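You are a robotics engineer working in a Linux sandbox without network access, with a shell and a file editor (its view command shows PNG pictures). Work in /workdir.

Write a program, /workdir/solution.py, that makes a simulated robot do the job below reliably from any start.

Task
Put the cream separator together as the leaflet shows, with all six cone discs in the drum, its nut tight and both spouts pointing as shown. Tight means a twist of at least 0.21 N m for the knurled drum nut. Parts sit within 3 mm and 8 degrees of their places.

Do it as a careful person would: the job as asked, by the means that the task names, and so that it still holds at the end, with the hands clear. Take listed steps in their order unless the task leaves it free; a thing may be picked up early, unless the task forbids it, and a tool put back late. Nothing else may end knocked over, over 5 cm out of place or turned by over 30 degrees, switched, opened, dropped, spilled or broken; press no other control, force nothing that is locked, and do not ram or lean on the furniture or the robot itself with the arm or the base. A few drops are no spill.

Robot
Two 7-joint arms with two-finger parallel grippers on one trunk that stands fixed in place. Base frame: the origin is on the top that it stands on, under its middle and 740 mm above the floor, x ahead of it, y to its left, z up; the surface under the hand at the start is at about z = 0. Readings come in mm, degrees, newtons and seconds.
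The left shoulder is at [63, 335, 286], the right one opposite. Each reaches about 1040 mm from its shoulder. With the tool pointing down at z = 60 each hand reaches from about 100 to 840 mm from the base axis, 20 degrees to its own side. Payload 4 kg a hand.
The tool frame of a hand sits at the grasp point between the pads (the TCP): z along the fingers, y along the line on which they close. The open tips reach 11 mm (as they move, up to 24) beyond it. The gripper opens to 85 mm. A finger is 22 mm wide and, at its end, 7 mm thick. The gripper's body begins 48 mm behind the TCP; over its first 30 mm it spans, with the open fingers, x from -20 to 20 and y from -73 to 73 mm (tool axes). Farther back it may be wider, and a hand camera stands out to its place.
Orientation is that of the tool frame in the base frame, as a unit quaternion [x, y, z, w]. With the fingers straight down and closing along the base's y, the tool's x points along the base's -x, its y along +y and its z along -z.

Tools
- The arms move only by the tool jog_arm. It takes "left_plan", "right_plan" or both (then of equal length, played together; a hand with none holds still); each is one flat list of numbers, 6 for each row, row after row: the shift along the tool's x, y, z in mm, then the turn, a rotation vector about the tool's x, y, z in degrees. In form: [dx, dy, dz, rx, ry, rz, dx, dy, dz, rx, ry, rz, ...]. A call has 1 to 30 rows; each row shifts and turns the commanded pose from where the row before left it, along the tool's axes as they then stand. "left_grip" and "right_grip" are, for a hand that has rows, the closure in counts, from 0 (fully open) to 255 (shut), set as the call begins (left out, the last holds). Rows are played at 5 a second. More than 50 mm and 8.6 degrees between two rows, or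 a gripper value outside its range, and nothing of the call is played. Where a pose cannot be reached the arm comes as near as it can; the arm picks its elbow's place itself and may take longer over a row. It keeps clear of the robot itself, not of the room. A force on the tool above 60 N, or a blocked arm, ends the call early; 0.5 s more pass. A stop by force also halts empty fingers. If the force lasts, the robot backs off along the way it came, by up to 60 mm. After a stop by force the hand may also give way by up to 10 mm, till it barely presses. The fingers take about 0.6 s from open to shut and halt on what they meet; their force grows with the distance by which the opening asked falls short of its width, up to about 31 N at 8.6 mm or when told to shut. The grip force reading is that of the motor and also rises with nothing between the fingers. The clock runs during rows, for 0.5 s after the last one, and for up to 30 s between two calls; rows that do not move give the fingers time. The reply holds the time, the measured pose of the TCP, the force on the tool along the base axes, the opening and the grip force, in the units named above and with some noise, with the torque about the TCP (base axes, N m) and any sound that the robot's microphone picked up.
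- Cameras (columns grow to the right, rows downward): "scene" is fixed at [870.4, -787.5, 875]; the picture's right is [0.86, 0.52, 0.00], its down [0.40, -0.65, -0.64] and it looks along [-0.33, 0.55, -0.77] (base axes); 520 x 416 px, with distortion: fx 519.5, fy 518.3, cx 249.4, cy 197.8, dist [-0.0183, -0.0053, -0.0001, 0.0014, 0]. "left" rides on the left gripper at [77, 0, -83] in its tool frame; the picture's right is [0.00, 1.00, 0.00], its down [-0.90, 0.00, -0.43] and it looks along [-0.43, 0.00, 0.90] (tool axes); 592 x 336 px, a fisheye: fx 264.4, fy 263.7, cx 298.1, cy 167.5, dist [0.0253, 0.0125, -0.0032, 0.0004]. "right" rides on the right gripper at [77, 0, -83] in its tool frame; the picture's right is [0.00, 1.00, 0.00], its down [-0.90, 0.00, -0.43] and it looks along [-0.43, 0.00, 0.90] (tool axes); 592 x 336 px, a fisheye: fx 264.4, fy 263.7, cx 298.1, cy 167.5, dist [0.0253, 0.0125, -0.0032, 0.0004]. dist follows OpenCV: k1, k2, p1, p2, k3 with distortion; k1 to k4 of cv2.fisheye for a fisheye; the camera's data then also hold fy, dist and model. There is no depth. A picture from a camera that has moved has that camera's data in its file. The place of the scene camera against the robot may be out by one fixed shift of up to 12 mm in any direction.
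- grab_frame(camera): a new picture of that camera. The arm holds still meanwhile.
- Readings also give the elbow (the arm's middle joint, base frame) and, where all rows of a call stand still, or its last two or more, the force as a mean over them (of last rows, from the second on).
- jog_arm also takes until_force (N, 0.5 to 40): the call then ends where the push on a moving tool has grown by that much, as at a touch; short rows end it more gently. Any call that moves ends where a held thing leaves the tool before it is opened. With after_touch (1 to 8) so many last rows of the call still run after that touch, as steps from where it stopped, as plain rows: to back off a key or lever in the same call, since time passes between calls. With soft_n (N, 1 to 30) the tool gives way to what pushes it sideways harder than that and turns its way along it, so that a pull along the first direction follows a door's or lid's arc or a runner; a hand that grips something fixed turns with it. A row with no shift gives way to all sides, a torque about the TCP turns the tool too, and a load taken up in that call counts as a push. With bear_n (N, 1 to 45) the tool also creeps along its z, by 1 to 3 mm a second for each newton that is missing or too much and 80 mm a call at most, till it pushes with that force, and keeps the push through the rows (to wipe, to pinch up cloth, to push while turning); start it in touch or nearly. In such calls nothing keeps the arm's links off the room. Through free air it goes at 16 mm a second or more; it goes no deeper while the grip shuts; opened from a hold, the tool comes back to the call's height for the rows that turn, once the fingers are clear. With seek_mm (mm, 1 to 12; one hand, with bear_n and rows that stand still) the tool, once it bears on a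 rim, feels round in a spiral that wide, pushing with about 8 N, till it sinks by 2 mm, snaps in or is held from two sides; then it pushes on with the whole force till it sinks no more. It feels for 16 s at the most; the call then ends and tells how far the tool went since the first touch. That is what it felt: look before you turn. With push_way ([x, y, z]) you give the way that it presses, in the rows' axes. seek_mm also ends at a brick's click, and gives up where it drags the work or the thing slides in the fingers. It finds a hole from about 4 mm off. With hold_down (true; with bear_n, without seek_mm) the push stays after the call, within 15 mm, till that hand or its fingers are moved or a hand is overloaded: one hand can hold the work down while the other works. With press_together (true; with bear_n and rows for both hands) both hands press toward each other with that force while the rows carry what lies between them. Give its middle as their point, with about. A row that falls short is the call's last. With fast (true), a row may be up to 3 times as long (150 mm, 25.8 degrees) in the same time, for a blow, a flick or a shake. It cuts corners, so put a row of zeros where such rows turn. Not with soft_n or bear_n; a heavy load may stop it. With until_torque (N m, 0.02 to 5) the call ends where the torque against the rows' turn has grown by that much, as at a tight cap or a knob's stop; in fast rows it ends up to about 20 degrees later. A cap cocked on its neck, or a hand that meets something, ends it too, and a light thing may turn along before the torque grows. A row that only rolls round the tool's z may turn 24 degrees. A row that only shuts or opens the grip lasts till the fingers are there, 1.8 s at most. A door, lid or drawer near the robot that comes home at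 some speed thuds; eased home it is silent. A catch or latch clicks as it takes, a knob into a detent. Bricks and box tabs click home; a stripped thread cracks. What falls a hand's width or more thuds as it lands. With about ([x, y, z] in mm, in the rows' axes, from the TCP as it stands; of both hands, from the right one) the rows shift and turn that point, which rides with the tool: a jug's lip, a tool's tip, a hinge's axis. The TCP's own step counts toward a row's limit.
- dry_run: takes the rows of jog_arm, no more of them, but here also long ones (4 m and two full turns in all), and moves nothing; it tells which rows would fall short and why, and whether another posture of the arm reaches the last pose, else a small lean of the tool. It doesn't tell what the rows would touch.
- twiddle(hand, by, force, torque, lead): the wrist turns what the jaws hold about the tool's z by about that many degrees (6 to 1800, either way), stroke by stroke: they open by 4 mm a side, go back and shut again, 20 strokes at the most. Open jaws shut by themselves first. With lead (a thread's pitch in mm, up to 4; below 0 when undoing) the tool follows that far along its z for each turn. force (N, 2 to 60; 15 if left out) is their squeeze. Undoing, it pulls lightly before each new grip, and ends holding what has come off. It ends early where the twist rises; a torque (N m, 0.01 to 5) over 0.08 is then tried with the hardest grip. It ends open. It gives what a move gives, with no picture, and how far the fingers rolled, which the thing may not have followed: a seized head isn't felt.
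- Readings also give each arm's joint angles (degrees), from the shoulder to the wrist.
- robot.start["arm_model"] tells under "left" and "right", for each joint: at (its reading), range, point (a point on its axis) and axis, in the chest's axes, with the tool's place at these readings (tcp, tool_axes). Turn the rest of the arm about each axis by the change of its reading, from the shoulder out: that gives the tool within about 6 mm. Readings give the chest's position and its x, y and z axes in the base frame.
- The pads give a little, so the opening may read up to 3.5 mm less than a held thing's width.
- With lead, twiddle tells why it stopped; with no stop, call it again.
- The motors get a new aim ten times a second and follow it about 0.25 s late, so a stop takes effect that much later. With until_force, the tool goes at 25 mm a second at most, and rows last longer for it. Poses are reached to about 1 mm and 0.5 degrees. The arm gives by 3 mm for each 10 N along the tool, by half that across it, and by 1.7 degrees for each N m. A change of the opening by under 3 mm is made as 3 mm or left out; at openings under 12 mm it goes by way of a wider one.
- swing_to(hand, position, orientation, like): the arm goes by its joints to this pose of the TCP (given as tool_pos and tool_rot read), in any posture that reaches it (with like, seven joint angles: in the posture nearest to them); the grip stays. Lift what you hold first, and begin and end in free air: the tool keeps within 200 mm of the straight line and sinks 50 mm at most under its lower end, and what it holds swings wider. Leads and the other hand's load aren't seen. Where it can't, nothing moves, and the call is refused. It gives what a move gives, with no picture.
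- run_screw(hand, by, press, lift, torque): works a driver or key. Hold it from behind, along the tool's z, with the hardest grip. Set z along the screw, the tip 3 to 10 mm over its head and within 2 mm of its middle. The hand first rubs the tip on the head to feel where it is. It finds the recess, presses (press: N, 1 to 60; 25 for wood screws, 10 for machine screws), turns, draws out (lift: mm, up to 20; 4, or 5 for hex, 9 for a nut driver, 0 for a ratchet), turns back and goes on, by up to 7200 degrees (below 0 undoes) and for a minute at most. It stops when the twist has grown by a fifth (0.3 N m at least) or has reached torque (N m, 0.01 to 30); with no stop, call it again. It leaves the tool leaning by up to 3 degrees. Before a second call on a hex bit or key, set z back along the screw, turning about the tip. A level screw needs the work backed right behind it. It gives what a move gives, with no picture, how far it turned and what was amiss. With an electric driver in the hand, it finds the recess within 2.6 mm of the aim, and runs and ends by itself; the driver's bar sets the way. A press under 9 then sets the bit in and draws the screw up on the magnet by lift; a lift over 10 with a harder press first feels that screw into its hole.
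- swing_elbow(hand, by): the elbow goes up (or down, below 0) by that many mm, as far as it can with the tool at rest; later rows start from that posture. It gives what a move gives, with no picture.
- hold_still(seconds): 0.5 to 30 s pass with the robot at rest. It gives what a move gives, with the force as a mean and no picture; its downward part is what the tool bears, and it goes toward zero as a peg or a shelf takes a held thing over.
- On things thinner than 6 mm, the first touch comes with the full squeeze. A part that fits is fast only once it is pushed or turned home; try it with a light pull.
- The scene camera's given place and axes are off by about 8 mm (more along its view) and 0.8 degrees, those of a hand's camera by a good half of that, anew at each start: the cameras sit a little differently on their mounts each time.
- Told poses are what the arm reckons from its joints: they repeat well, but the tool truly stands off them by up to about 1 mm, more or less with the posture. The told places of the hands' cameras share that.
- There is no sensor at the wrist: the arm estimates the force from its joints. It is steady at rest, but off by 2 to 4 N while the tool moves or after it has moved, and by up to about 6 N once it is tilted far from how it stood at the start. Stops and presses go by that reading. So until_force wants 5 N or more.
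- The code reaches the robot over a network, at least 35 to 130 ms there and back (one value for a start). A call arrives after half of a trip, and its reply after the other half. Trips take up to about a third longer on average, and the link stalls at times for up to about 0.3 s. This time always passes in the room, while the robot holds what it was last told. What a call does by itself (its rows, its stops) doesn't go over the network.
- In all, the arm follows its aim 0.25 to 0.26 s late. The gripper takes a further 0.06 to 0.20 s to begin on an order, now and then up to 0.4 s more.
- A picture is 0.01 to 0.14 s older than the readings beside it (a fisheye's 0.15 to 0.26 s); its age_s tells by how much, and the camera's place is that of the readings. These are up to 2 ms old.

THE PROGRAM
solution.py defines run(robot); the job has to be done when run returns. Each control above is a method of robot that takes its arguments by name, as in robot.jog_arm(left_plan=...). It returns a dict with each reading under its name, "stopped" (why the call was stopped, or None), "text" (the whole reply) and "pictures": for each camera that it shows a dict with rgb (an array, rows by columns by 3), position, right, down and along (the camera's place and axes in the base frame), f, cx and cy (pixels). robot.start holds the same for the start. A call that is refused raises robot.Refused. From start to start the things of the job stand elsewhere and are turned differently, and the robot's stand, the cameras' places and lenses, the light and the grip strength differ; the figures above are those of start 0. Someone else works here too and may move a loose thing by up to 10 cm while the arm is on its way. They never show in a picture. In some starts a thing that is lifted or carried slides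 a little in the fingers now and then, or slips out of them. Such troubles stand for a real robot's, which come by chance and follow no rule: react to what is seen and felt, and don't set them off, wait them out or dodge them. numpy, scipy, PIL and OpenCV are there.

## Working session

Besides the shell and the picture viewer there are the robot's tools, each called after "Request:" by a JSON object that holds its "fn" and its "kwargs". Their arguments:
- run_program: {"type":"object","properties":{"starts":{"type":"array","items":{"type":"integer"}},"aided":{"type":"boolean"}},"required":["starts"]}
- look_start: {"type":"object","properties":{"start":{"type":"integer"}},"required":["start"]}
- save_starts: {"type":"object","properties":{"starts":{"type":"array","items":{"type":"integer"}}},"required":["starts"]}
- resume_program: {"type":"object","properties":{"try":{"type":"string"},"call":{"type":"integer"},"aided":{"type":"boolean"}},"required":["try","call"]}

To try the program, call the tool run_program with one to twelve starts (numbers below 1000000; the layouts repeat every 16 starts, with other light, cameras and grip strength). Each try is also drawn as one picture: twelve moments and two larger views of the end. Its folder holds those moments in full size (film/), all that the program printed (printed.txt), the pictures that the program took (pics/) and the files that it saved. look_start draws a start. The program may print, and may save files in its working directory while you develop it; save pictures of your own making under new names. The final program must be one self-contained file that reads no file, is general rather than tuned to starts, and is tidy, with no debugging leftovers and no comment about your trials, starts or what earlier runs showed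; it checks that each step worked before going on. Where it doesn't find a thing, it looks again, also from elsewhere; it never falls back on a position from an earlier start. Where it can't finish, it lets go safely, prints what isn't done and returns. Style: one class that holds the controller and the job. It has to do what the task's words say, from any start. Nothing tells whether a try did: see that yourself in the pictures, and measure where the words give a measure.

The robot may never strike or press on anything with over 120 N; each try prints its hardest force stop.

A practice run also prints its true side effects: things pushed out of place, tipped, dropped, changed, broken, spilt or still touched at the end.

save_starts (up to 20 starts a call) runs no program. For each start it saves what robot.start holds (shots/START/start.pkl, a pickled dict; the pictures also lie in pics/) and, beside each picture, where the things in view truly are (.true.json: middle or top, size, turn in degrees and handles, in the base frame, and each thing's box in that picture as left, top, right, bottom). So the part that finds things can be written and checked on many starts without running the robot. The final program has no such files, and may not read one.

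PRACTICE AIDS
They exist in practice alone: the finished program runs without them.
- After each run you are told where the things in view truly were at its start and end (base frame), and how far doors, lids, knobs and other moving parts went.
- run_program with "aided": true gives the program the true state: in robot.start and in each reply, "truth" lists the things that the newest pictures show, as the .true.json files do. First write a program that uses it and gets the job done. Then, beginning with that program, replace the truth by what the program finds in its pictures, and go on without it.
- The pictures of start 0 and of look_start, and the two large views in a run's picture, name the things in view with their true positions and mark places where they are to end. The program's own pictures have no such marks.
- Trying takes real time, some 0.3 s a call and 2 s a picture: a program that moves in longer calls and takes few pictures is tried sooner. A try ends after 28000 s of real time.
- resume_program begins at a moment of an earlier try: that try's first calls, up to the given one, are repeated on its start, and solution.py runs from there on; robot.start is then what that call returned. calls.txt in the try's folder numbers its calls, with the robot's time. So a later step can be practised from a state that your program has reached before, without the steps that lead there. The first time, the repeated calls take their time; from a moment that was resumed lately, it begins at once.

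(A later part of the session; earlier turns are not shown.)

```bash
cd /workdir/dev; cat p5_job.py | sed -n 860,1428p
```

```text
        for plan in plans:
            sort = (plan.hand, plan.grip.width, plan.grip.tips, *(4 * plan.grasp[2, :3]).round())
            above = thing.pose @ plan.grasp @ plan.back
            if sort not in sorts and can_get_to(plan.hand, above, heights):
                sorts[sort] = plan
                if (plan.direct or plan.grip in step.grips
                        or self.meeting(step, plan.hand, plan.grip, inverse(plan.grasp))):
                    return plan
        return next(iter(sorts.values() or ([] if thing.fallen else plans)), None)

    def meeting(self, step, giver, held_by, held):
        """A plan for the other hand to take a part that is held so, with the part's pose for it."""
        hand, skin, plans = OTHER[giver], skin_of(SHAPES[step.kind])[::3], []
        merit_at_stand, heights = self.judge(step), height_map(self.bodies(), 30)
        for play, (grip, grasp, _, awkward) in itertools.product((18, 9), grasps(step)):
            wide = opened(grip, play)
            if wide > grip.width + 8 and angle_between((held @ grasp)[:3, 2], Z) > 70:
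                merit = merit_at_stand(hand, grip, grasp) + play - 0.7 * awkward
                plans.append(SimpleNamespace(merit=merit, hand=hand, grip=grip, grasp=grasp,
                                             wide=wide, back=shift(0, 0, -60)))
        found = []
        for plan in sorted(plans, key=lambda plan: -plan.merit):
            if len(found) > 8 or found and plan.merit < found[0].merit - 30:
                break
            if not (fouls(plan.wide, apply(inverse(plan.grasp), skin))
                    or hands_clash(held @ plan.grasp, held_by.width, (plan.wide, plan.grip.width))):
                tools = {giver: inverse(held), hand: plan.grasp}
                poses = [(pose, ease) for pose, ease in meeting_poses(step.kind, tools)
                         if all(headroom(heights, pose @ tool, hand_points(85)) > 30
                                for tool in tools.values())]
                if poses:
                    plan.pose, ease = best_of(*poses)
                    plan.merit += ease
                    found.append(plan)
        return max(found, key=lambda plan: plan.merit, default=None)

    def ways_to_drag(self, thing):
        """Fingertips' poses on a part and ways from there, with how crowded it is at the end."""
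        shape, points = SHAPES[thing.kind], hand_points(0)
        middle = middle_of(thing.kind, thing.pose)
        skin, top = apply(thing.pose, skin_of(shape)[::3]), height_map([(shape, thing.pose)], 4)
        bare, near, far = (height_map(self.bodies(thing), margin) for margin in (0, 4, 40))
        lowest = min(headroom(bare, np.eye(4), skin), 0) - 3
        for hand, direction, lean in itertools.product(HANDS, range(0, 360, 20), (0, 15, 30)):
            way = heading(direction)
            attitude = turn(np.cross(Z, way) * lean) @ pointing_down(outward(hand, middle))
            tool = shift(middle) @ attitude
            tool = raised(tool, -headroom(top, tool, points))
            if all(slack(hand, step @ tool) > 0 and headroom(near, step @ tool, points) > -2
                   and headroom(bare, step, skin) > lowest
                   for step in (shift(way * length) for length in range(0, DRAG + 1, 10))):
                outlying = norm((middle + DRAG * way - (500, -100, 0)) * (1, 0.3, 0)) / 8
                yield far[cells_of(skin + DRAG * way)].mean() + outlying + lean / 5, hand, tool, way

    def drag(self, thing):
        """Draws a part that no hand can take toward the open table."""
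        levels = apply(thing.pose, skin_of(SHAPES[thing.kind]))[:, 2]
        heights = height_map(self.bodies(), 16)
        for _, hand, tool, way in sorted(self.ways_to_drag(thing), key=lambda option: option[0]):
            if levels.min() < 40 and can_get_to(hand, raised(tool, 12), heights):
                self.use(hand)
                self.travel(raised(tool, 12), 0)
                self.push(raised(tool, -np.ptp(levels)), -Z, 6)
                stroke = [shift(way * length) @ self.tool() for length in range(0, DRAG + 1, 5)]
                self.bear_down(4, rows_along(stroke))
                self.move(raised(self.tool(), levels.max() + 50 - self.tool()[2, 3]), step=25)
                return

    def approach(self, step):
        """Brings a hand before the part and measures it; gives the part and the plan for it."""
        thing = self.known(step.kind)
        for _ in range(3):
            plan = self.plan(step, thing)
            if plan is None:
                if thing.fallen:
                    self.drag(thing)
                self.mislay(thing)
                break
            self.tried.append(plan)
            self.use(plan.hand)
            self.travel(thing.pose @ plan.grasp @ plan.back, plan.wide)
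            if self.locate(thing) < 5:
                return thing, plan
        raise RuntimeError(f'no hand can take the {step.kind} as it lies')

    def close_on(self, thing, plan):
        """Moves the open fingers round a part and shuts them; gives the load that this makes."""
        tool = thing.pose @ plan.grasp
        above = tool @ plan.back
        self.move(above, step=20)
        if self.push(tool, unit((tool - above)[:3, 3]), 10) > 4:
            self.move(above, step=20)
            raise RuntimeError(f'the fingers met something on their way to the {thing.kind}')
        self.settle(tool)
        if thing.kind == 'sealing ring':
            self.pinch_lightly(55.6)
        else:
            self.set_fingers(0)
        if not self.holds(plan.grip):
            self.set_fingers(plan.wide)
            self.move(above, step=20)
            raise RuntimeError(f'the fingers did not close on the {thing.kind}')
        return SimpleNamespace(
            kind=thing.kind, grip=plan.grip, back=plan.back, held=inverse(self.tool()) @ thing.pose,
            source=thing, places=[], gone=False, blind=False, unseen=0, offers=0, jams=0,
            leniency=0)

    def pick(self, step):
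        thing, plan = self.approach(step)
        self.load = self.close_on(thing, plan)
        self.forget(thing)
        if step.kind == 'sealing ring':
            self.lift_ring(step)
        if not self.move(shift(plan.lift) @ self.tool(), step=16) or not self.carries():
            raise RuntimeError(f'the {step.kind} did not come up')
        if plan.grip not in step.grips:
            self.sight_load(self.look(), 4)

    def pinch_lightly(self, opening):
        """Closes on soft rubber again and again, till the motor only just feels it."""
        for _ in range(14):
            forces = []
            for _ in range(3):
                self.set_fingers(opening)
                forces.append(self.state[f'{self.hand}_finger_force'])
            if 0.25 < np.mean(forces) < 0.8:
                return
            opening += 0.33 * np.sign(np.mean(forces) - 0.5)
            self.set_fingers(opening + 5)

    def lift_ring(self, step):
        """Lifts the ring a little; if it has slid down the pads, it is put back for a new grip."""
        low, shape = self.tool(), SHAPES[step.kind]
        self.move(raised(low, 16))
        view, others = self.look(), self.bodies(without=BOARDS)
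        wanted = view.tool @ self.load.held
        guess = nudged([view], shape, raised(wanted, -8), others, grid((3, 1), (3, 1), (9, 1)))
        pose, score = refine([view], shape, guess, (2, 2, 2, 2, 2, 0.1), others, (3, 2, 2))
        sunk = (wanted - pose)[2, 3]
        if score > 0.35 and sunk < 3.5 and tilt_of(inverse(wanted) @ pose) < 8:
            return
        self.move(raised(low, np.clip(sunk + 4, 0, 16)), step=8, rest=1)
        self.things.insert(0, self.load.source)
        self.let_go()
        self.move(raised(low, 35))
        raise RuntimeError('the sealing ring slid in the fingers')

    # ------------------------------------------------------------------ changing the grip

    def regrip(self, step):
        """Gives up a grip that is of no use at the stand: to the other hand or to the table."""
        load, plan = self.load, None
        if load.grip not in step.grips and load.offers < 3:
            load.offers += 1
            plan = self.meeting(step, self.hand, load.grip, load.held)
        if plan:
            self.hand_over(plan)
        else:
            self.set_down(step)

    def hand_over(self, plan):
        """Holds the load out; lets go only once the other hand has it."""
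        self.travel(plan.pose @ inverse(self.load.held))
        self.sight_load(self.look(), 4)
        load, offering = self.load, self.tool()
        thing = SimpleNamespace(kind=load.kind, pose=offering @ load.held)
        with self.other_hand():
            self.use(self.hand)
            self.travel(stood_back(self.hand, thing.pose @ plan.grasp), plan.wide)
            self.move(thing.pose @ plan.grasp @ plan.back, step=25, rest=1)
            taking = self.look()
        self.sight_offered(thing, [self.look(), taking])
        load.held = inverse(offering) @ thing.pose
        with self.other_hand():
            taken = self.close_on(thing, plan)
        self.let_go()
        self.hand, self.load = plan.hand, taken
        self.clear_other_hand()
        self.sight_load(self.look(), 4)

    def clear_other_hand(self):
        with self.other_hand():
            if not self.is_parked():
                tool = self.tool()
                self.move(tool @ shift(0, 0, -65), stood_back(self.hand, tool), step=20)
                self.park()

    def clear_places(self, kind, rest, margin):
        """For each bare place on the table, the nearest to the stand first, a part's poses."""
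        skin, heights = apply(rest, skin_of(SHAPES[kind])[::5]), height_map(self.bodies(), margin)
        places = grid((175, 25), (500, 25), (0, 1)) + (475, -75, 0)
        for place in sorted(places, key=lambda p: norm(p - self.stand[:3, 3] + 60 * X)):
            poses = [shift(place) @ turn(Z * yaw) for yaw in range(0, 360, 20)]
            poses = [pose @ rest for pose in poses
                     if not heights[cells_of(apply(pose, skin))].any()]
            if poses and all(norm(place[:2] - old) > 70 for old in self.load.places):
                yield poses

    def place_for_load(self, step, for_good):
        """A pose for the load on the bare table, if possible one from which it can be put on."""
        hand, held, heights = self.hand, self.load.held, height_map(self.bodies(), 8)
        points = hand_points(opened(self.load.grip))

        def ease(pose):
            tool = pose @ inverse(held)
            poses = tool, tool @ self.load.back
            room = min(*(headroom(heights, pose, points) + 1 for pose in poses),
                       arm_room(heights, hand, tool))
            return (min(*(slack(hand, pose) for pose in (*poses, raised(tool, 60))), 100 * room, 10)
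                    - twist(hand, tool) * (1 + lean_of(tool) / 10) / 60)

        def leads_to_seat(pose):
            plan = self.plan(step, SimpleNamespace(kind=step.kind, pose=pose, fallen=False))
            return plan and plan.direct

        for rest, meant in ways_to_leave(self.load):
            places = itertools.chain.from_iterable(
                itertools.islice(self.clear_places(step.kind, rest, margin), 120)
                for margin in ((30, 14) if meant else (45, 25)))
            poses = (pose for pose in (max(poses, key=ease) for poses in places) if ease(pose) > 0)
            for pose in itertools.islice(poses, 40):
                if for_good or not meant or leads_to_seat(pose):
                    return pose
        raise LookupError(f'there is no room to put the {step.kind} down')

    def set_down(self, step, for_good=False):
        """Puts the load on the table; one that may have toppled there has to be looked for."""
        pose, load = self.place_for_load(step, for_good), self.load
        load.places.append(pose[:2, 3])
        self.travel(raised(pose @ inverse(load.held), 20))
        self.push(raised(pose @ inverse(load.held), -8), -Z, 6)
        self.let_go()
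        self.remember(step.kind, pose)
        self.things.insert(0, self.things.pop())
        self.move(self.tool() @ load.back, step=20, rest=1)
        if (is_tipped(pose) or load.unseen > 1) and not for_good:
            self.mislay(self.things[0])
            self.move(raised(self.tool(), 70))

    def let_go(self):
        self.set_fingers(opened(self.load.grip))
        self.load = None

    # ------------------------------------------------------------------ putting on

    def shift_for_room(self, step):
        """How the bare stand has to be slid, if at all, for the crank and a hand to come in."""
        grip, around = step.grips[0], self.bodies(self.known('crank'))[1:]
        held = inverse(crank_grasp(grip.leans[0]))
        body = np.vstack([hand_points(grip.width), apply(held, skin_of(SHAPES['crank']))])
        tools = [raised(self.seat_for(step, held, 0, before), up)
                 for before, up in ((0, 0), (step.entry + 3, 0), (step.entry + 15, 5))]
        table, foot = height_map(self.bodies()[1:], 2), apply(self.stand, skin_of(SHAPES['stand']))

        def has_room(offset, heights, ease):
            return any(all(slack(hand, shift(offset) @ tool) > ease
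                           and headroom(heights, shift(offset) @ tool, body) > 2 for tool in tools)
                       for hand in ([self.hand] if self.load else HANDS))

        def is_free(offset):
            return all(headroom(table, shift(way), foot) > -1
                       for way in np.linspace(4 * unit(offset), offset, 12))

        near, far = (height_map(around, margin) for margin in (3, 12))
        offsets = sorted(grid((120, 8), (120, 8), (0, 1)), key=norm)
        for heights, ease in [] if has_room(0 * Z, near, 0) else [(far, 6), (near, 0)]:
            for offset in offsets:
                if has_room(offset, heights, ease) and is_free(offset):
                    return offset
        return 0 * Z

    def slide_stand(self, offset):
        """Slides the bare stand, holding it by its shaft: pushed any higher it would tip."""
        grip = BY_THE_SHAFT
        plan = SimpleNamespace(grip=grip, grasp=shaft_grasp(self.hand, self.stand),
                               wide=opened(grip, 18), back=shift(0, 0, -70))
        self.use(self.hand)
        self.travel(self.stand @ plan.grasp @ plan.back, plan.wide)
        self.sight_machine(self.look(), [])
        held = self.close_on(SimpleNamespace(kind='stand', pose=self.stand), plan).held
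        self.move(shift(offset) @ self.tool(), step=5, until_force=25)
        self.stand = shift((self.tool() @ held - self.stand)[:3, 3] * (1, 1, 0)) @ self.stand
        self.set_fingers(plan.wide)
        self.move(self.tool() @ plan.back, step=20, rest=1)
        self.sight_machine(self.look(), [])

    def make_room(self, step):
        """Has the idle hand slide the stand, if that is too close to other things for the crank."""
        offset = self.shift_for_room(step)
        if offset.any():
            self.park()
            with self.other_hand():
                self.slide_stand(offset)
                self.park()
            raise RuntimeError('the stand needed more room')

    def check_grip(self, step):
        """Gives the wrist's yaw for putting the load on; a grip that allows none is given up."""
        heights = height_map(self.bodies()[len(self.machine()):], 4)
        merit, yaw = self.yaw_at_stand(self.hand, step, self.load.grip, self.load.held, heights)
        if merit == NO_WAY:
            self.regrip(step)
            raise RuntimeError(f'the {step.kind} needed another grip')
        return yaw

    def lower_crank(self, goal):
        """Brings the crank down beside the stand by touch, as the hand hides what is below."""
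        if self.is_parked():
            self.travel(upright(goal))
        if np.abs(goal - self.tool()).max() > 15:
            self.travel(raised(goal, OVER_THE_STAND))
        if self.push(goal, -Z, 10) > 4:
            self.move(raised(goal, OVER_THE_STAND), step=20)
            self.check_load()
            self.find_machine()
            raise RuntimeError('the crank met something on its way down')

    def line_up(self, step, aside):
        """Brings the load just before its guide; gives the tool's pose with the load seated.

        aside: an offset across the way in, along the camera's view and square to it.
        """
        yaw = self.check_grip(step)

        def ready(before=step.entry + 7):
            tool = self.seat_for(step, self.load.held, yaw, before)
            square = unit(np.cross(self.way_in(step), (tool @ MOUNT)[:3, 2]))
            return shift(aside[0] * np.cross(square, self.way_in(step)) + aside[1] * square) @ tool

        if step.kind == 'crank':
            # The force reading jumps where the arm turns back, so each push gets a run-up.
            self.lower_crank(raised(ready(step.entry + 15), 5))
        elif np.abs(ready() - self.tool()).max() > 6:
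            self.travel(ready(step.entry + 15))
        for _ in range(4):
            before = ready()
            self.sight_both(step)
            if step.kind == 'crank':
                self.check_grip(step)
            self.settle(ready())
            if gap([KNUCKLE], before, ready()) < 2.5:
                break
        return ready(0)

    def put_on(self, step):
        """Lines the load up and slides it home, again if it catches; then lets go of it."""
        way = self.way_in(step)
        for aside in SECOND_AIMS * (2 if step.kind == 'tap' else 1):
            seated = self.line_up(step, aside)
            goal = shift(-way * (step.drop or -1.5)) @ seated
            short = self.push(goal, way, 5 if step.kind == 'crank' else 7)
            self.check_load()
            if step.kind == 'crank' and 4 < short < 12:
                short = self.push(shift(way * short) @ self.tool(), way, 5)
            if step.kind == 'drum bottom' and 7 < short < 14:
                short = self.find_socket(goal)
            if short < step.proud + 5:
                if step.kind in STACKED:
                    to_axis = -unit(self.drift()) * min(norm(self.drift()), 2)
                    self.settle(shift(to_axis + (short + 0.5) * Z) @ goal)
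                self.released = SimpleNamespace(load=self.load, hand=self.hand, tool=self.tool())
                self.let_go()
                self.move(self.drawn_back(step, self.tool()), step=25, rest=1)
                return
            self.move(shift(-way * (step.entry + 7)) @ seated, step=10, rest=1)
        self.load.jams += 1
        raise RuntimeError(f'the {step.kind} does not go home')

    def drawn_back(self, step, tool):
        """The tool's pose with the open fingers clear of a part that they have put on."""
        return tool @ shift(0, 0, -45) if step.kind == 'crank' else raised(tool, 45)

    def find_socket(self, goal):
        """Turns the drum bottom on the spindle till its square socket drops over it."""
        axis, start = self.stand[:3, 3], self.tool()
        sense = max((1, -1), key=lambda s: slack(self.hand, turn(Z * s * 90, axis) @ start))
        for _ in range(10):
            tool = self.tool()
            self.bear_down(5, rows_along([turn(Z * sense * 2 * k, axis) @ tool for k in range(6)]))
            if (self.tool() - goal)[2, 3] < 8:
                break
        return self.push(raised(self.tool(), (goal - self.tool())[2, 3]), -Z, 7)

    def tighten(self, step):
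        """Takes the nut squarely, runs it down in long strokes and tightens it to the torque."""
        grip, square, *_ = next(grasps(step))
        wide, advance = grip.width + 12, NUT_PITCH * NUT_STROKE / 360

        def hold(hand, height, turned=NUT_STROKE / 2):
            yaw = outward(hand, self.stand[:3, 3]) + turned
            return self.seat_for(step, inverse(square), yaw, height + 2)

        self.use(self.handiest({hand: hold(hand, 45) for hand in HANDS}))
        self.travel(hold(self.hand, 45), wide)
        proud = min((self.sight_seated(step, step.proud) - step.seat)[2, 3], step.proud)
        self.move(hold(self.hand, 45), hold(self.hand, proud), step=15, rest=1, opening=wide)
        for height in np.arange(proud, 0.3, -advance):
            self.settle(hold(self.hand, height))
            self.set_fingers(0)
            turning = self.bear_down(4, rolls(NUT_STROKE), until_torque=0.5)
            self.set_fingers(wide)
            if not turning:
                break
            self.play(rolls(-NUT_STROKE))
        stops = 0
        for _ in range(5):
            self.settle(hold(self.hand, 0, 40))
            self.state = self.robot.twiddle(hand=self.hand, by=360, lead=NUT_PITCH,
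                                            torque=NUT_TORQUE)
            stops += 'rose to the torque' in (self.state['stopped'] or '')
            if stops == 2:
                self.move(raised(self.tool(), 45), rest=1)
                return
        raise RuntimeError('the drum nut does not come tight')

    def stand_upright(self, step, pose):
        """Rights the tap, which has play in its socket: the fingers close along its lean."""
        grip, square, *_ = next(grasps(step))
        proud, wide = max((pose - self.stand @ step.seat)[2, 3], 0), grip.width + 34

        def hold(hand, height):
            middle = outward(hand, self.stand[:3, 3])
            turned = wrap(2 * (bearing(pose[:3, 2]) + 90 - middle)) / 2
            return self.seat_for(step, inverse(square), middle + turned, height)

        self.use(self.handiest({hand: hold(hand, 45) for hand in HANDS}))
        self.travel(hold(self.hand, proud + 45), wide)
        self.push(hold(self.hand, proud), -Z, 7)
        self.settle(hold(self.hand, proud))
        if proud > 3:
            self.set_fingers(0)
            self.push(hold(self.hand, -1), -Z, 7)
        self.play([np.zeros(6)] * 8, grip.width + 2.5)
        self.set_fingers(wide)
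        self.move(hold(self.hand, 45), step=25, rest=1)

    def centre_ring(self, step, pose):
        """Pushes the ring flush with the drum bottom's rim, with the side of the shut fingers.

        They rise as they push, which lifts a ring that hangs over the rim.
        """
        seat = (self.stand @ step.seat)[:3, 3]
        off = (pose[:3, 3] - seat) * (1, 1, 0)
        clear = norm(off) + 6

        def beside(hand, distance, height):
            middle = outward(hand, seat)
            yaw = middle + wrap(2 * (bearing(off) - middle)) / 2
            tips = seat + (DRUM_RADIUS + 11 + distance) * unit(off) + height * Z
            return shift(tips + tip_reach(0) * Z) @ pointing_down(yaw)

        self.use(self.handiest({hand: beside(hand, clear, -5) for hand in HANDS}))
        self.travel(beside(self.hand, clear, 40), 0)
        self.push(beside(self.hand, clear, -17), -Z, 7)
        self.push(beside(self.hand, -2, -3), -unit(off), 7)
        self.move(beside(self.hand, clear, -3), beside(self.hand, clear, 40), step=20)
        self.park()

    def correct(self, step, pose):
        """Presses down a disc, which was dropped into place, or takes any other part off again."""
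        load, tool, way = self.released.load, self.released.tool, self.way_in(step)
        point, opening = Z * load.grip.tips, opened(load.grip)
        tool = shift(apply(pose, point) - apply(tool @ load.held, point)) @ tool
        self.use(self.released.hand)
        if gap([KNUCKLE], self.tool(), self.drawn_back(step, tool)) > 30:
            self.travel(self.drawn_back(step, tool))
        narrow = load.grip.width - 8
        self.move(self.drawn_back(step, tool), opening=narrow if step.drop else opening)
        self.push(tool, tool[:3, 2], 7)
        if not step.drop:
            self.set_fingers(0)
        if step.drop or not self.holds(load.grip):
            self.set_fingers(opening)
            self.move(self.drawn_back(step, self.tool()), step=25, rest=1)
            return
        load.held, load.gone, load.unseen = inverse(self.tool()) @ pose, False, 0
        self.load, self.released = load, None
        self.move(shift(-way * (step.entry + 7)) @ self.tool(), step=10, rest=1)

    # ------------------------------------------------------------------ the steps

    def fit(self, step):
        """Does one step of the leaflet, or what is left of it, and checks it."""
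        if self.lost:
            self.retrieve(step)
        if not self.released:
            if step.kind == 'crank':
                self.make_room(step)
            if not self.load:
                self.pick(step)
            self.put_on(step)
        if step.proud:
            self.tighten(step)
        if step.kind == 'tap':
            self.state = self.robot.hold_still(seconds=TAP_ROCKS)
        pose = self.sight_seated(step)
        off = misfit(step, inverse(self.stand) @ pose)
        if off > step.leeway + self.released.load.leniency:
            self.released.load.leniency += 0.1 if step.kind in ('sealing ring', 'tap') else 0.3
            if step.kind == 'tap':
                self.stand_upright(step, pose)
            elif step.kind == 'sealing ring':
                self.centre_ring(step, pose)
            elif not step.proud:
                self.correct(step, pose)
            raise RuntimeError(f'the {step.kind} was not quite in its place')
        if off > step.leeway:
            print(f'The {step.kind} seems to sit {off:.1f} mm off its place.')
        self.released, self.tried = None, []
        turned = bearing((inverse(self.stand @ step.seat) @ pose)[:3, 0])
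        self.fitted.append(SimpleNamespace(kind=step.kind, seat=step.seat @ turn(Z * turned)))

    def recover(self, attempt):
        """After a mishap: opens fingers that lost their load, or doubts a grip or a part's pose."""
        step, load, tool = self.current_step(), self.load, self.tool()
        thing = None if load or self.released or self.lost else self.known(step.kind)
        self.clear_other_hand()
        if load and not self.carries():
            seated = self.seat_for(step, load.held, bearing(tool[:3, 0]))
            release = SimpleNamespace(load=load, hand=self.hand, tool=seated)
            can_seat = load.grip.to_seat and slack(self.hand, seated) > 0
            self.lose(tool @ load.held, release if can_seat else None)
            self.let_go()
            self.move(within_reach(self.hand, self.drawn_back(step, tool), 12), step=25, rest=1)
        elif load and (load.unseen > 2 or load.jams > 1):
            self.set_down(step)
        elif thing and self.tried and attempt % (2 if thing.fallen else 4) == 0:
            self.mislay(thing)
        self.use(self.hand)

    def persist(self, action, tries):
        """Does something, and begins it anew after each mishap."""
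        for attempt in range(tries):
            try:
                if attempt:
                    self.recover(attempt)
                return action()
            except (RuntimeError, ValueError, self.robot.Refused) as trouble:
                print(f'Trying again: {trouble}.')
        raise LookupError('this step failed too often')

    def withdraw(self):
        """Puts down what is still held, and takes both hands away from the machine."""
        self.clear_other_hand()
        if self.load:
            self.set_down(self.current_step(), for_good=True)
        self.park()

    def assemble(self):
        for step in LEAFLET[len(self.fitted):]:
            tries = 20 if step.kind == 'sealing ring' else 14
            self.persist(functools.partial(self.fit, step), tries)

    def run(self):
        try:
            self.persist(self.survey, 4)
            self.assemble()
        except LookupError as trouble:
            print(f'Giving up: {trouble}.')
        try:
            self.persist(self.withdraw, 3)
        except LookupError as trouble:
            print(f'The hands are not clear: {trouble}.')
        undone = [step.kind for step in LEAFLET[len(self.fitted):]]
        print(f'Not fitted: {", ".join(undone)}.' if undone else 'The separator is put together.')


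def run(robot):
    Assembler(robot).run()
```

```bash
cd /workdir; ls runs | tail -14; ls runs/072_start281 | head -30; cat runs/072_start281/printed.txt | tail -30; cat dev/x_debug.py | head -120
```

```text
070_start269
071_start269
072_start271
072_start272
072_start273
072_start274
072_start275
072_start276
072_start277
072_start278
072_start279
072_start280
072_start281
072_start282
calls.txt
film
film.png
log.txt
p0004_l_survey.pkl
p0006_l_survey.pkl
p0008_l_survey.pkl
p0010_r_survey.pkl
p0012_r_survey.pkl
p0014_r_survey.pkl
p0016_r_survey.pkl
p0018_r_survey.pkl
p0020_r_survey.pkl
p0022_r_survey.pkl
p0025_l_survey.pkl
p0027_l_survey.pkl
p0029_l_survey.pkl
p0032_l_survey.pkl
p0034_l_survey.pkl
p0037_r_survey.pkl
p0039_r_survey.pkl
p0042_l_crank.pkl
p0051_l_crank.pkl
p0057_l_crank.pkl
p0060_r_drum_bottom.pkl
p0068_r_drum_bottom.pkl
p0082_r_drum_bottom.pkl
p0084_r_sealing_ring.pkl
p0096_r_sealing_ring.pkl
p0099_r_sealing_ring.pkl
17 fitted; finished ; t 845.7 ['skim milk spout needed another grip.', 'skim milk spout is no longer where it was.', 'tap was not quite in its place.']

import pickle, time as _time, traceback, sys
np.set_printoptions(suppress=True, linewidth=200, precision=2)
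def fmt(p): return f'{p[:3,3].round(1)} z{(p[:3,2][:2]*57.3).round(1)} yaw {bearing(p[:3,0]):.1f}'
class Spy:
    """counts calls, logs the unusual lines of replies"""
    def __init__(s, robot, n=0): s.r, s.n, s.start, s.Refused = robot, n, robot.start, robot.Refused; s.truth = {}; s.last = robot.start
    def __getattr__(s, name):
        def call(**kw):
            try: L = getattr(s.r, name)(**kw)
            finally: s.n += 1
            s.last = L
            extra = [l for l in L['text'].split('\n') if l and not l.startswith(('left_', 'right_', 'chest', 'time', 'truth', 'hardest', 'stops so')) and 'joints allow' not in l]
            if extra and name != 'grab_frame': print(f'   ![{s.n}]', ' | '.join(extra).replace('the force on the tool changed by as much as was asked; the commanded pose now lies on the row\'s line, as far along as the tool got', 'touch')[:420])
            return L
        return call
_best_fit = best_fit
def best_fit(views, kind, *a):
    p, sc = _best_fit(views, kind, *a); print(f'  fit {kind} {sc:.2f}', fmt(p)); return p, sc
_fit_anyhow = fit_anyhow
def fit_anyhow(views, kind, place, extent, *a):
    p, sc = _fit_anyhow(views, kind, place, extent, *a); print(f'  anyhow e{extent} {sc:.2f}', middle_of(kind, p).round(), f'tilt {tilt_of(p):.0f}', flush=True); return p, sc
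class Dev(Assembler):
    tag = ''
    def look(s):
        v = super().look(); L = s.robot.last; hand = s.hand
        s.pname = f'p{s.robot.n:04d}_{hand[0]}_{s.tag}'.replace(' ', '_')
        pickle.dump(dict(pic=L['pictures'][hand], hand=hand, truth=L.get('truth'), read={k: x for k, x in s.state.items() if k not in ('pictures', 'truth')}, world=s.world()), open(s.pname + '.pkl', 'wb'))
        return v
    def world(s): return {k: x for k, x in vars(s).items() if k not in ('robot', 'state', 'view', 'fitted')} | {'count': len(s.fitted)}
    def snap(s, name):
        pickle.dump(s.world(), open(f'snap{s.robot.n}.pkl', 'wb')); print(f'== snap {s.robot.n} t={s.state["time"]} cpu={_time.process_time():.0f} {name}', flush=True)
    def restore(s, f):
        vars(s).update(pickle.load(open(f, 'rb'))); s.tried = []; s.lost = getattr(s, 'lost', None); [vars(t).setdefault('fallen', False) for t in s.things]; s.fitted = LEAFLET[:s.count]; s.robot.n = int(f.split('snap')[-1][:-4])
    def show(s, tag=''):
        L = s.state; h = s.hand
        print(f'  {tag} {h[0]} pos', L[h + '_tool_pos'], 'open', L[h + '_opening'], L[h + '_finger_force'], 'q', [int(x) for x in L[h + '_joint angles']], 'elb', round(L[h + '_elbow'][2] - elbow_for(h, s.tool(h))[0][2]), 'n', s.robot.n)
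    def tru(s, name, near=None):
        T = [t for t in s.robot.last.get('truth') or [] if name in t['name'] and (name != 'float' or t['name'] == name)]
        if near is not None: T = sorted(T, key=lambda t: np.linalg.norm(np.array(t['centre']) - near))[:1]
        return [f"T{t['centre']} y{t['yaw']} t{t['tilt']} z{t['foot_top_z']}" for t in T]
    def calibrate_hand(s, known):
        r = super().calibrate_hand(known); d = inverse(MOUNT) @ s.mount[s.hand]; print(f'  cal {s.hand} {r:.2f} offset', s.offset[s.hand], d[:3, 3], rotation_vector(d), fmt(s.stand), s.tru('stand')); return r
    def survey(s): s.tag = 'survey'; super().survey(); s.snap('survey')
    def plan(s, step, thing):
        p = super().plan(step, thing); print(*((f'  plan {p.hand} merit {p.merit:.1f} wide {p.wide:.0f} grip {p.grip.width}/{p.grip.tips} lean {lean_of(p.grasp):.0f}', fmt(thing.pose @ p.grasp)) if p else ['  NO PLAN'])); return p
    def locate(s, thing):
        try: r = super().locate(thing); print(f'  moved {r:.1f}', end=''); return r
        finally: print('  loc', s.pname, s.tru(thing.kind, thing.pose[:3, 3]))
    def pick(s, step): super().pick(step); s.show('picked')
    def unfold(s): s.show('unfold'); super().unfold(); s.show('unfolded')
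    def sight_load(s, view, sw):
        a = s.load.held; r = super().sight_load(view, sw); d = s.load.held @ inverse(a)
        print(f'  held {r:.2f} d', (s.load.held - a)[:3, 3].round(1), rotation_vector(d).round(1), 'open', s.opening(), s.pname, s.tru(s.load.kind, s.tool()[:3, 3]), (view.tool @ s.load.held)[:3, 3].round(1)); return r
    def sight_machine(s, view, others):
        b = s.stand; r = super().sight_machine(view, others); print(f'  stand {r:.2f} d', (s.stand - b)[:3, 3].round(1), 'drift', s.drift()[:2].round(1), f'yaw {bearing(s.stand[:3,0]):.1f}', s.tru('stand')); return r
    def push(s, goal, way, force):
        r = super().push(goal, way, force); print(f'  push short {r:.1f} off', (s.tool() - goal)[:3, 3].round(1), 'F', s.state[s.hand + '_force'], 'n', s.robot.n); return r
    def lift_ring(s, step):
        o = s.opening()
        try: super().lift_ring(step)
        finally: print('  ring', o, s.opening(), s.pname, s.tru('ring'))
    def sight_seated(s, step, height=0):
        r = super().sight_seated(step, height); seat = s.stand @ step.seat
        print(f'  check {LAST[0]:.2f}', fmt(inverse(seat) @ r), f'misfit {misfit(step, inverse(s.stand) @ r):.1f}', 'abs', (r[:2, 3] - s.axis[:2]).round(1), s.pname, s.tru(step.kind, seat[:3, 3] + 8 * Z)); return r
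    def meeting(s, *a):
        p = super().meeting(*a)
        if s.load: print(*((f'  meeting {p.hand} merit {p.merit:.1f} wide {p.wide:.0f} grip {p.grip.width} lean {lean_of(p.grasp):.0f} tilts {lean_of(p.pose @ inverse(a[3])):.0f} {lean_of(p.pose @ p.grasp):.0f}',) if p else ['  NO MEETING']))
        return p
    def sight_offered(s, thing, views):
        a = thing.pose; s.show('offered')
        with s.other_hand(): s.show('taker')
        r = super().sight_offered(thing, views); print(f'  offered {r:.2f} d', (thing.pose - a)[:3, 3].round(1), rotation_vector(thing.pose @ inverse(a)).round(1), s.pname, s.tru(thing.kind, a[:3, 3]), middle_of(thing.kind, thing.pose).round(1)); return r
    def hand_over(s, plan): super().hand_over(plan); s.show('handed')
    def examine(s, *a):
        p, sc = super().examine(*a); print(f'  examined {sc:.2f}', s.pname); return p, sc
    def drag(s, thing): print('  DRAG', len(list(s.ways_to_drag(thing)))); super().drag(thing); s.show('dragged')
    def set_fingers(s, o):
        super().set_fingers(o)
        if o == 0 and s.tag != 'drum nut': print('  shut', s.opening())
    def set_down(s, step, for_good=False): print('  SET DOWN'); super().set_down(step, for_good)
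    def place_for_load(s, step, for_good):
        p = super().place_for_load(step, for_good); print('  place', fmt(p), f'tilt {tilt_of(p):.0f} tool', fmt(p @ inverse(s.load.held))); return p
    def hunt(s, step, place):
        print('  HUNT', place.round()); p = super().hunt(step, place); print('  found', fmt(p), f'tilt {tilt_of(p):.0f}', s.tru(step.kind, p[:3, 3])); return p
    def fit(s, step):
        s.tag = step.kind; print('--', len(s.fitted), step.kind); super().fit(step); s.snap(step.kind)
    def recover(s, attempt):
        s.show('trouble'); print('   ', s.tru(s.tag, s.tool()[:3, 3])); s.snap('trouble'); super().recover(attempt)
LAST = [0]; _refine = refine
def refine(*a):
    r = _refine(*a); LAST[0] = r[1]; return r
def guarded(f, b):
    out = sys.stdout; sys.stdout = open('log.txt', 'w'); msg = 'finished'
    try: f()
    except Exception as e: traceback.print_exc(file=sys.stdout); msg = repr(e)[:200]; b.snap('error')
    sys.stdout.close(); sys.stdout = out
    print(len(b.fitted), 'fitted;', msg, '; t', b.state['time'], [l.strip().split(': ')[-1][4:50] for l in open('log.txt') if l.startswith(('Trying', 'Giving'))])
```

```bash
cd /workdir; grep -n -i "tap\|tank" runs/072_start281/log.txt | tail -40 | cut -c1-220; echo; grep -n -i "tap\|tank" runs/072_start273/log.txt | tail -30 | cut -c1-220
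```

```text
14:  fit milk tank 0.77 [559.6 328.5   6.1] z[0.4 8.4] yaw 89.9
272:-- 15 milk tank
274:  fit milk tank 0.81 [559.9 328.1   5.3] z[0.4 8.4] yaw 89.9
275:  moved 1.0  loc p0362_l_milk_tank []
279:  held 0.61 d [-4.2 -3.5 -1.7] [ 2.6 -0.7 -3. ] open 4.7 p0370_l_milk_tank [] [ 521.6 -179.7  254.8]
281:  held 0.61 d [ 0.   0.2 -0.2] [-0.1  0.  -0. ] open 4.7 p0372_l_milk_tank [] [ 518.7 -182.3  246.6]
285:  check 0.75 [-0.1 -0.5 -0.4] z[-0.1  0.3] yaw -0.0 misfit 0.5 abs [-0.   0.7] p0378_l_milk_tank []
286:== snap 378 t=794.4 cpu=101 milk tank
287:-- 16 tap
289:  fit tap 0.74 [ 429.2 -328.2    9.4] z[ 0. -0.] yaw -4.4
290:  moved 2.4  loc p0381_r_tap []
294:  held 0.44 d [-0.4  0.2  0.1] [ 0.1 -0.  -0. ] open 21.8 p0387_r_tap [] [ 517.9 -183.3  277.6]
299:  check 0.48 [-0.3  1.   0.4] z[-2.1 -5.3] yaw -0.1 misfit 3.9 abs [-1.2  1. ] p0396_r_tap []
301:Trying again: the tap was not quite in its place.
305:-- 16 tap
307:  check 0.54 [ 0.2 -0.1 -0.7] z[ 0.9 -1. ] yaw 0.0 misfit 1.5 abs [0.  1.6] p0403_r_tap []
308:== snap 403 t=842.7 cpu=104 tap

16:  fit milk tank 0.53 [370.6 364.8   5.7] z[-9.3  5.5] yaw 135.5
17:  fit milk tank 0.31 [592.3 365.7   8.1] z[-9.  -7.3] yaw -135.3
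18:  fit milk tank 0.27 [617.6 360.5   8.1] z[  0.7 -11. ] yaw -89.8
19:  fit milk tank 0.31 [592.7 356.3   9. ] z[  1.6 -12.7] yaw -89.6
20:  fit milk tank 0.53 [370.6 364.8   5.7] z[-9.3  5.5] yaw 135.5
21:  fit milk tank 0.31 [586.1 360.2   5.7] z[-5.6 -5.4] yaw -135.0
22:  fit milk tank 0.27 [622.3 363.5   9.7] z[ 0. -0.] yaw 45.0
23:  fit milk tank 0.18 [621.4 307.1   9.7] z[ 0. -0.] yaw 135.0
24:  fit milk tank 0.75 [373.4 363.9   7.8] z[-9.6  5.6] yaw -179.8
283:-- 15 milk tank
285:  fit milk tank 0.83 [373.4 363.3   7.4] z[-9.6  5.9] yaw -179.8
286:  moved 0.8  loc p0402_l_milk_tank []
290:  held 0.62 d [ 0.2  2.5 -2.6] [-1.9 -0.1 -0.1] open 5.4 p0410_l_milk_tank [] [551.  -85.8 260.1]
294:  check 0.70 [-0.8 -0.3 -0. ] z[-0.  -0.3] yaw 0.0 misfit 1.0 abs [0.1 0.4] p0417_l_milk_tank []
295:== snap 417 t=781.0 cpu=87 milk tank
296:-- 16 tap
298:  fit tap 0.72 [ 443.4 -229.6    9.4] z[ 0. -0.] yaw -0.5
299:  moved 1.1  loc p0420_r_tap []
303:  held 0.47 d [-0.9 -0.5  0. ] [ 0.4 -0.   0. ] open 21.1 p0428_r_tap [] [548.3 -83.1 277. ]
307:  check 0.49 [ 0.8 -0.  -0.4] z[ 1.1 -1. ] yaw 0.0 misfit 1.9 abs [1.1 0.5] p0435_r_tap []
308:== snap 435 t=810.0 cpu=88 tap
```

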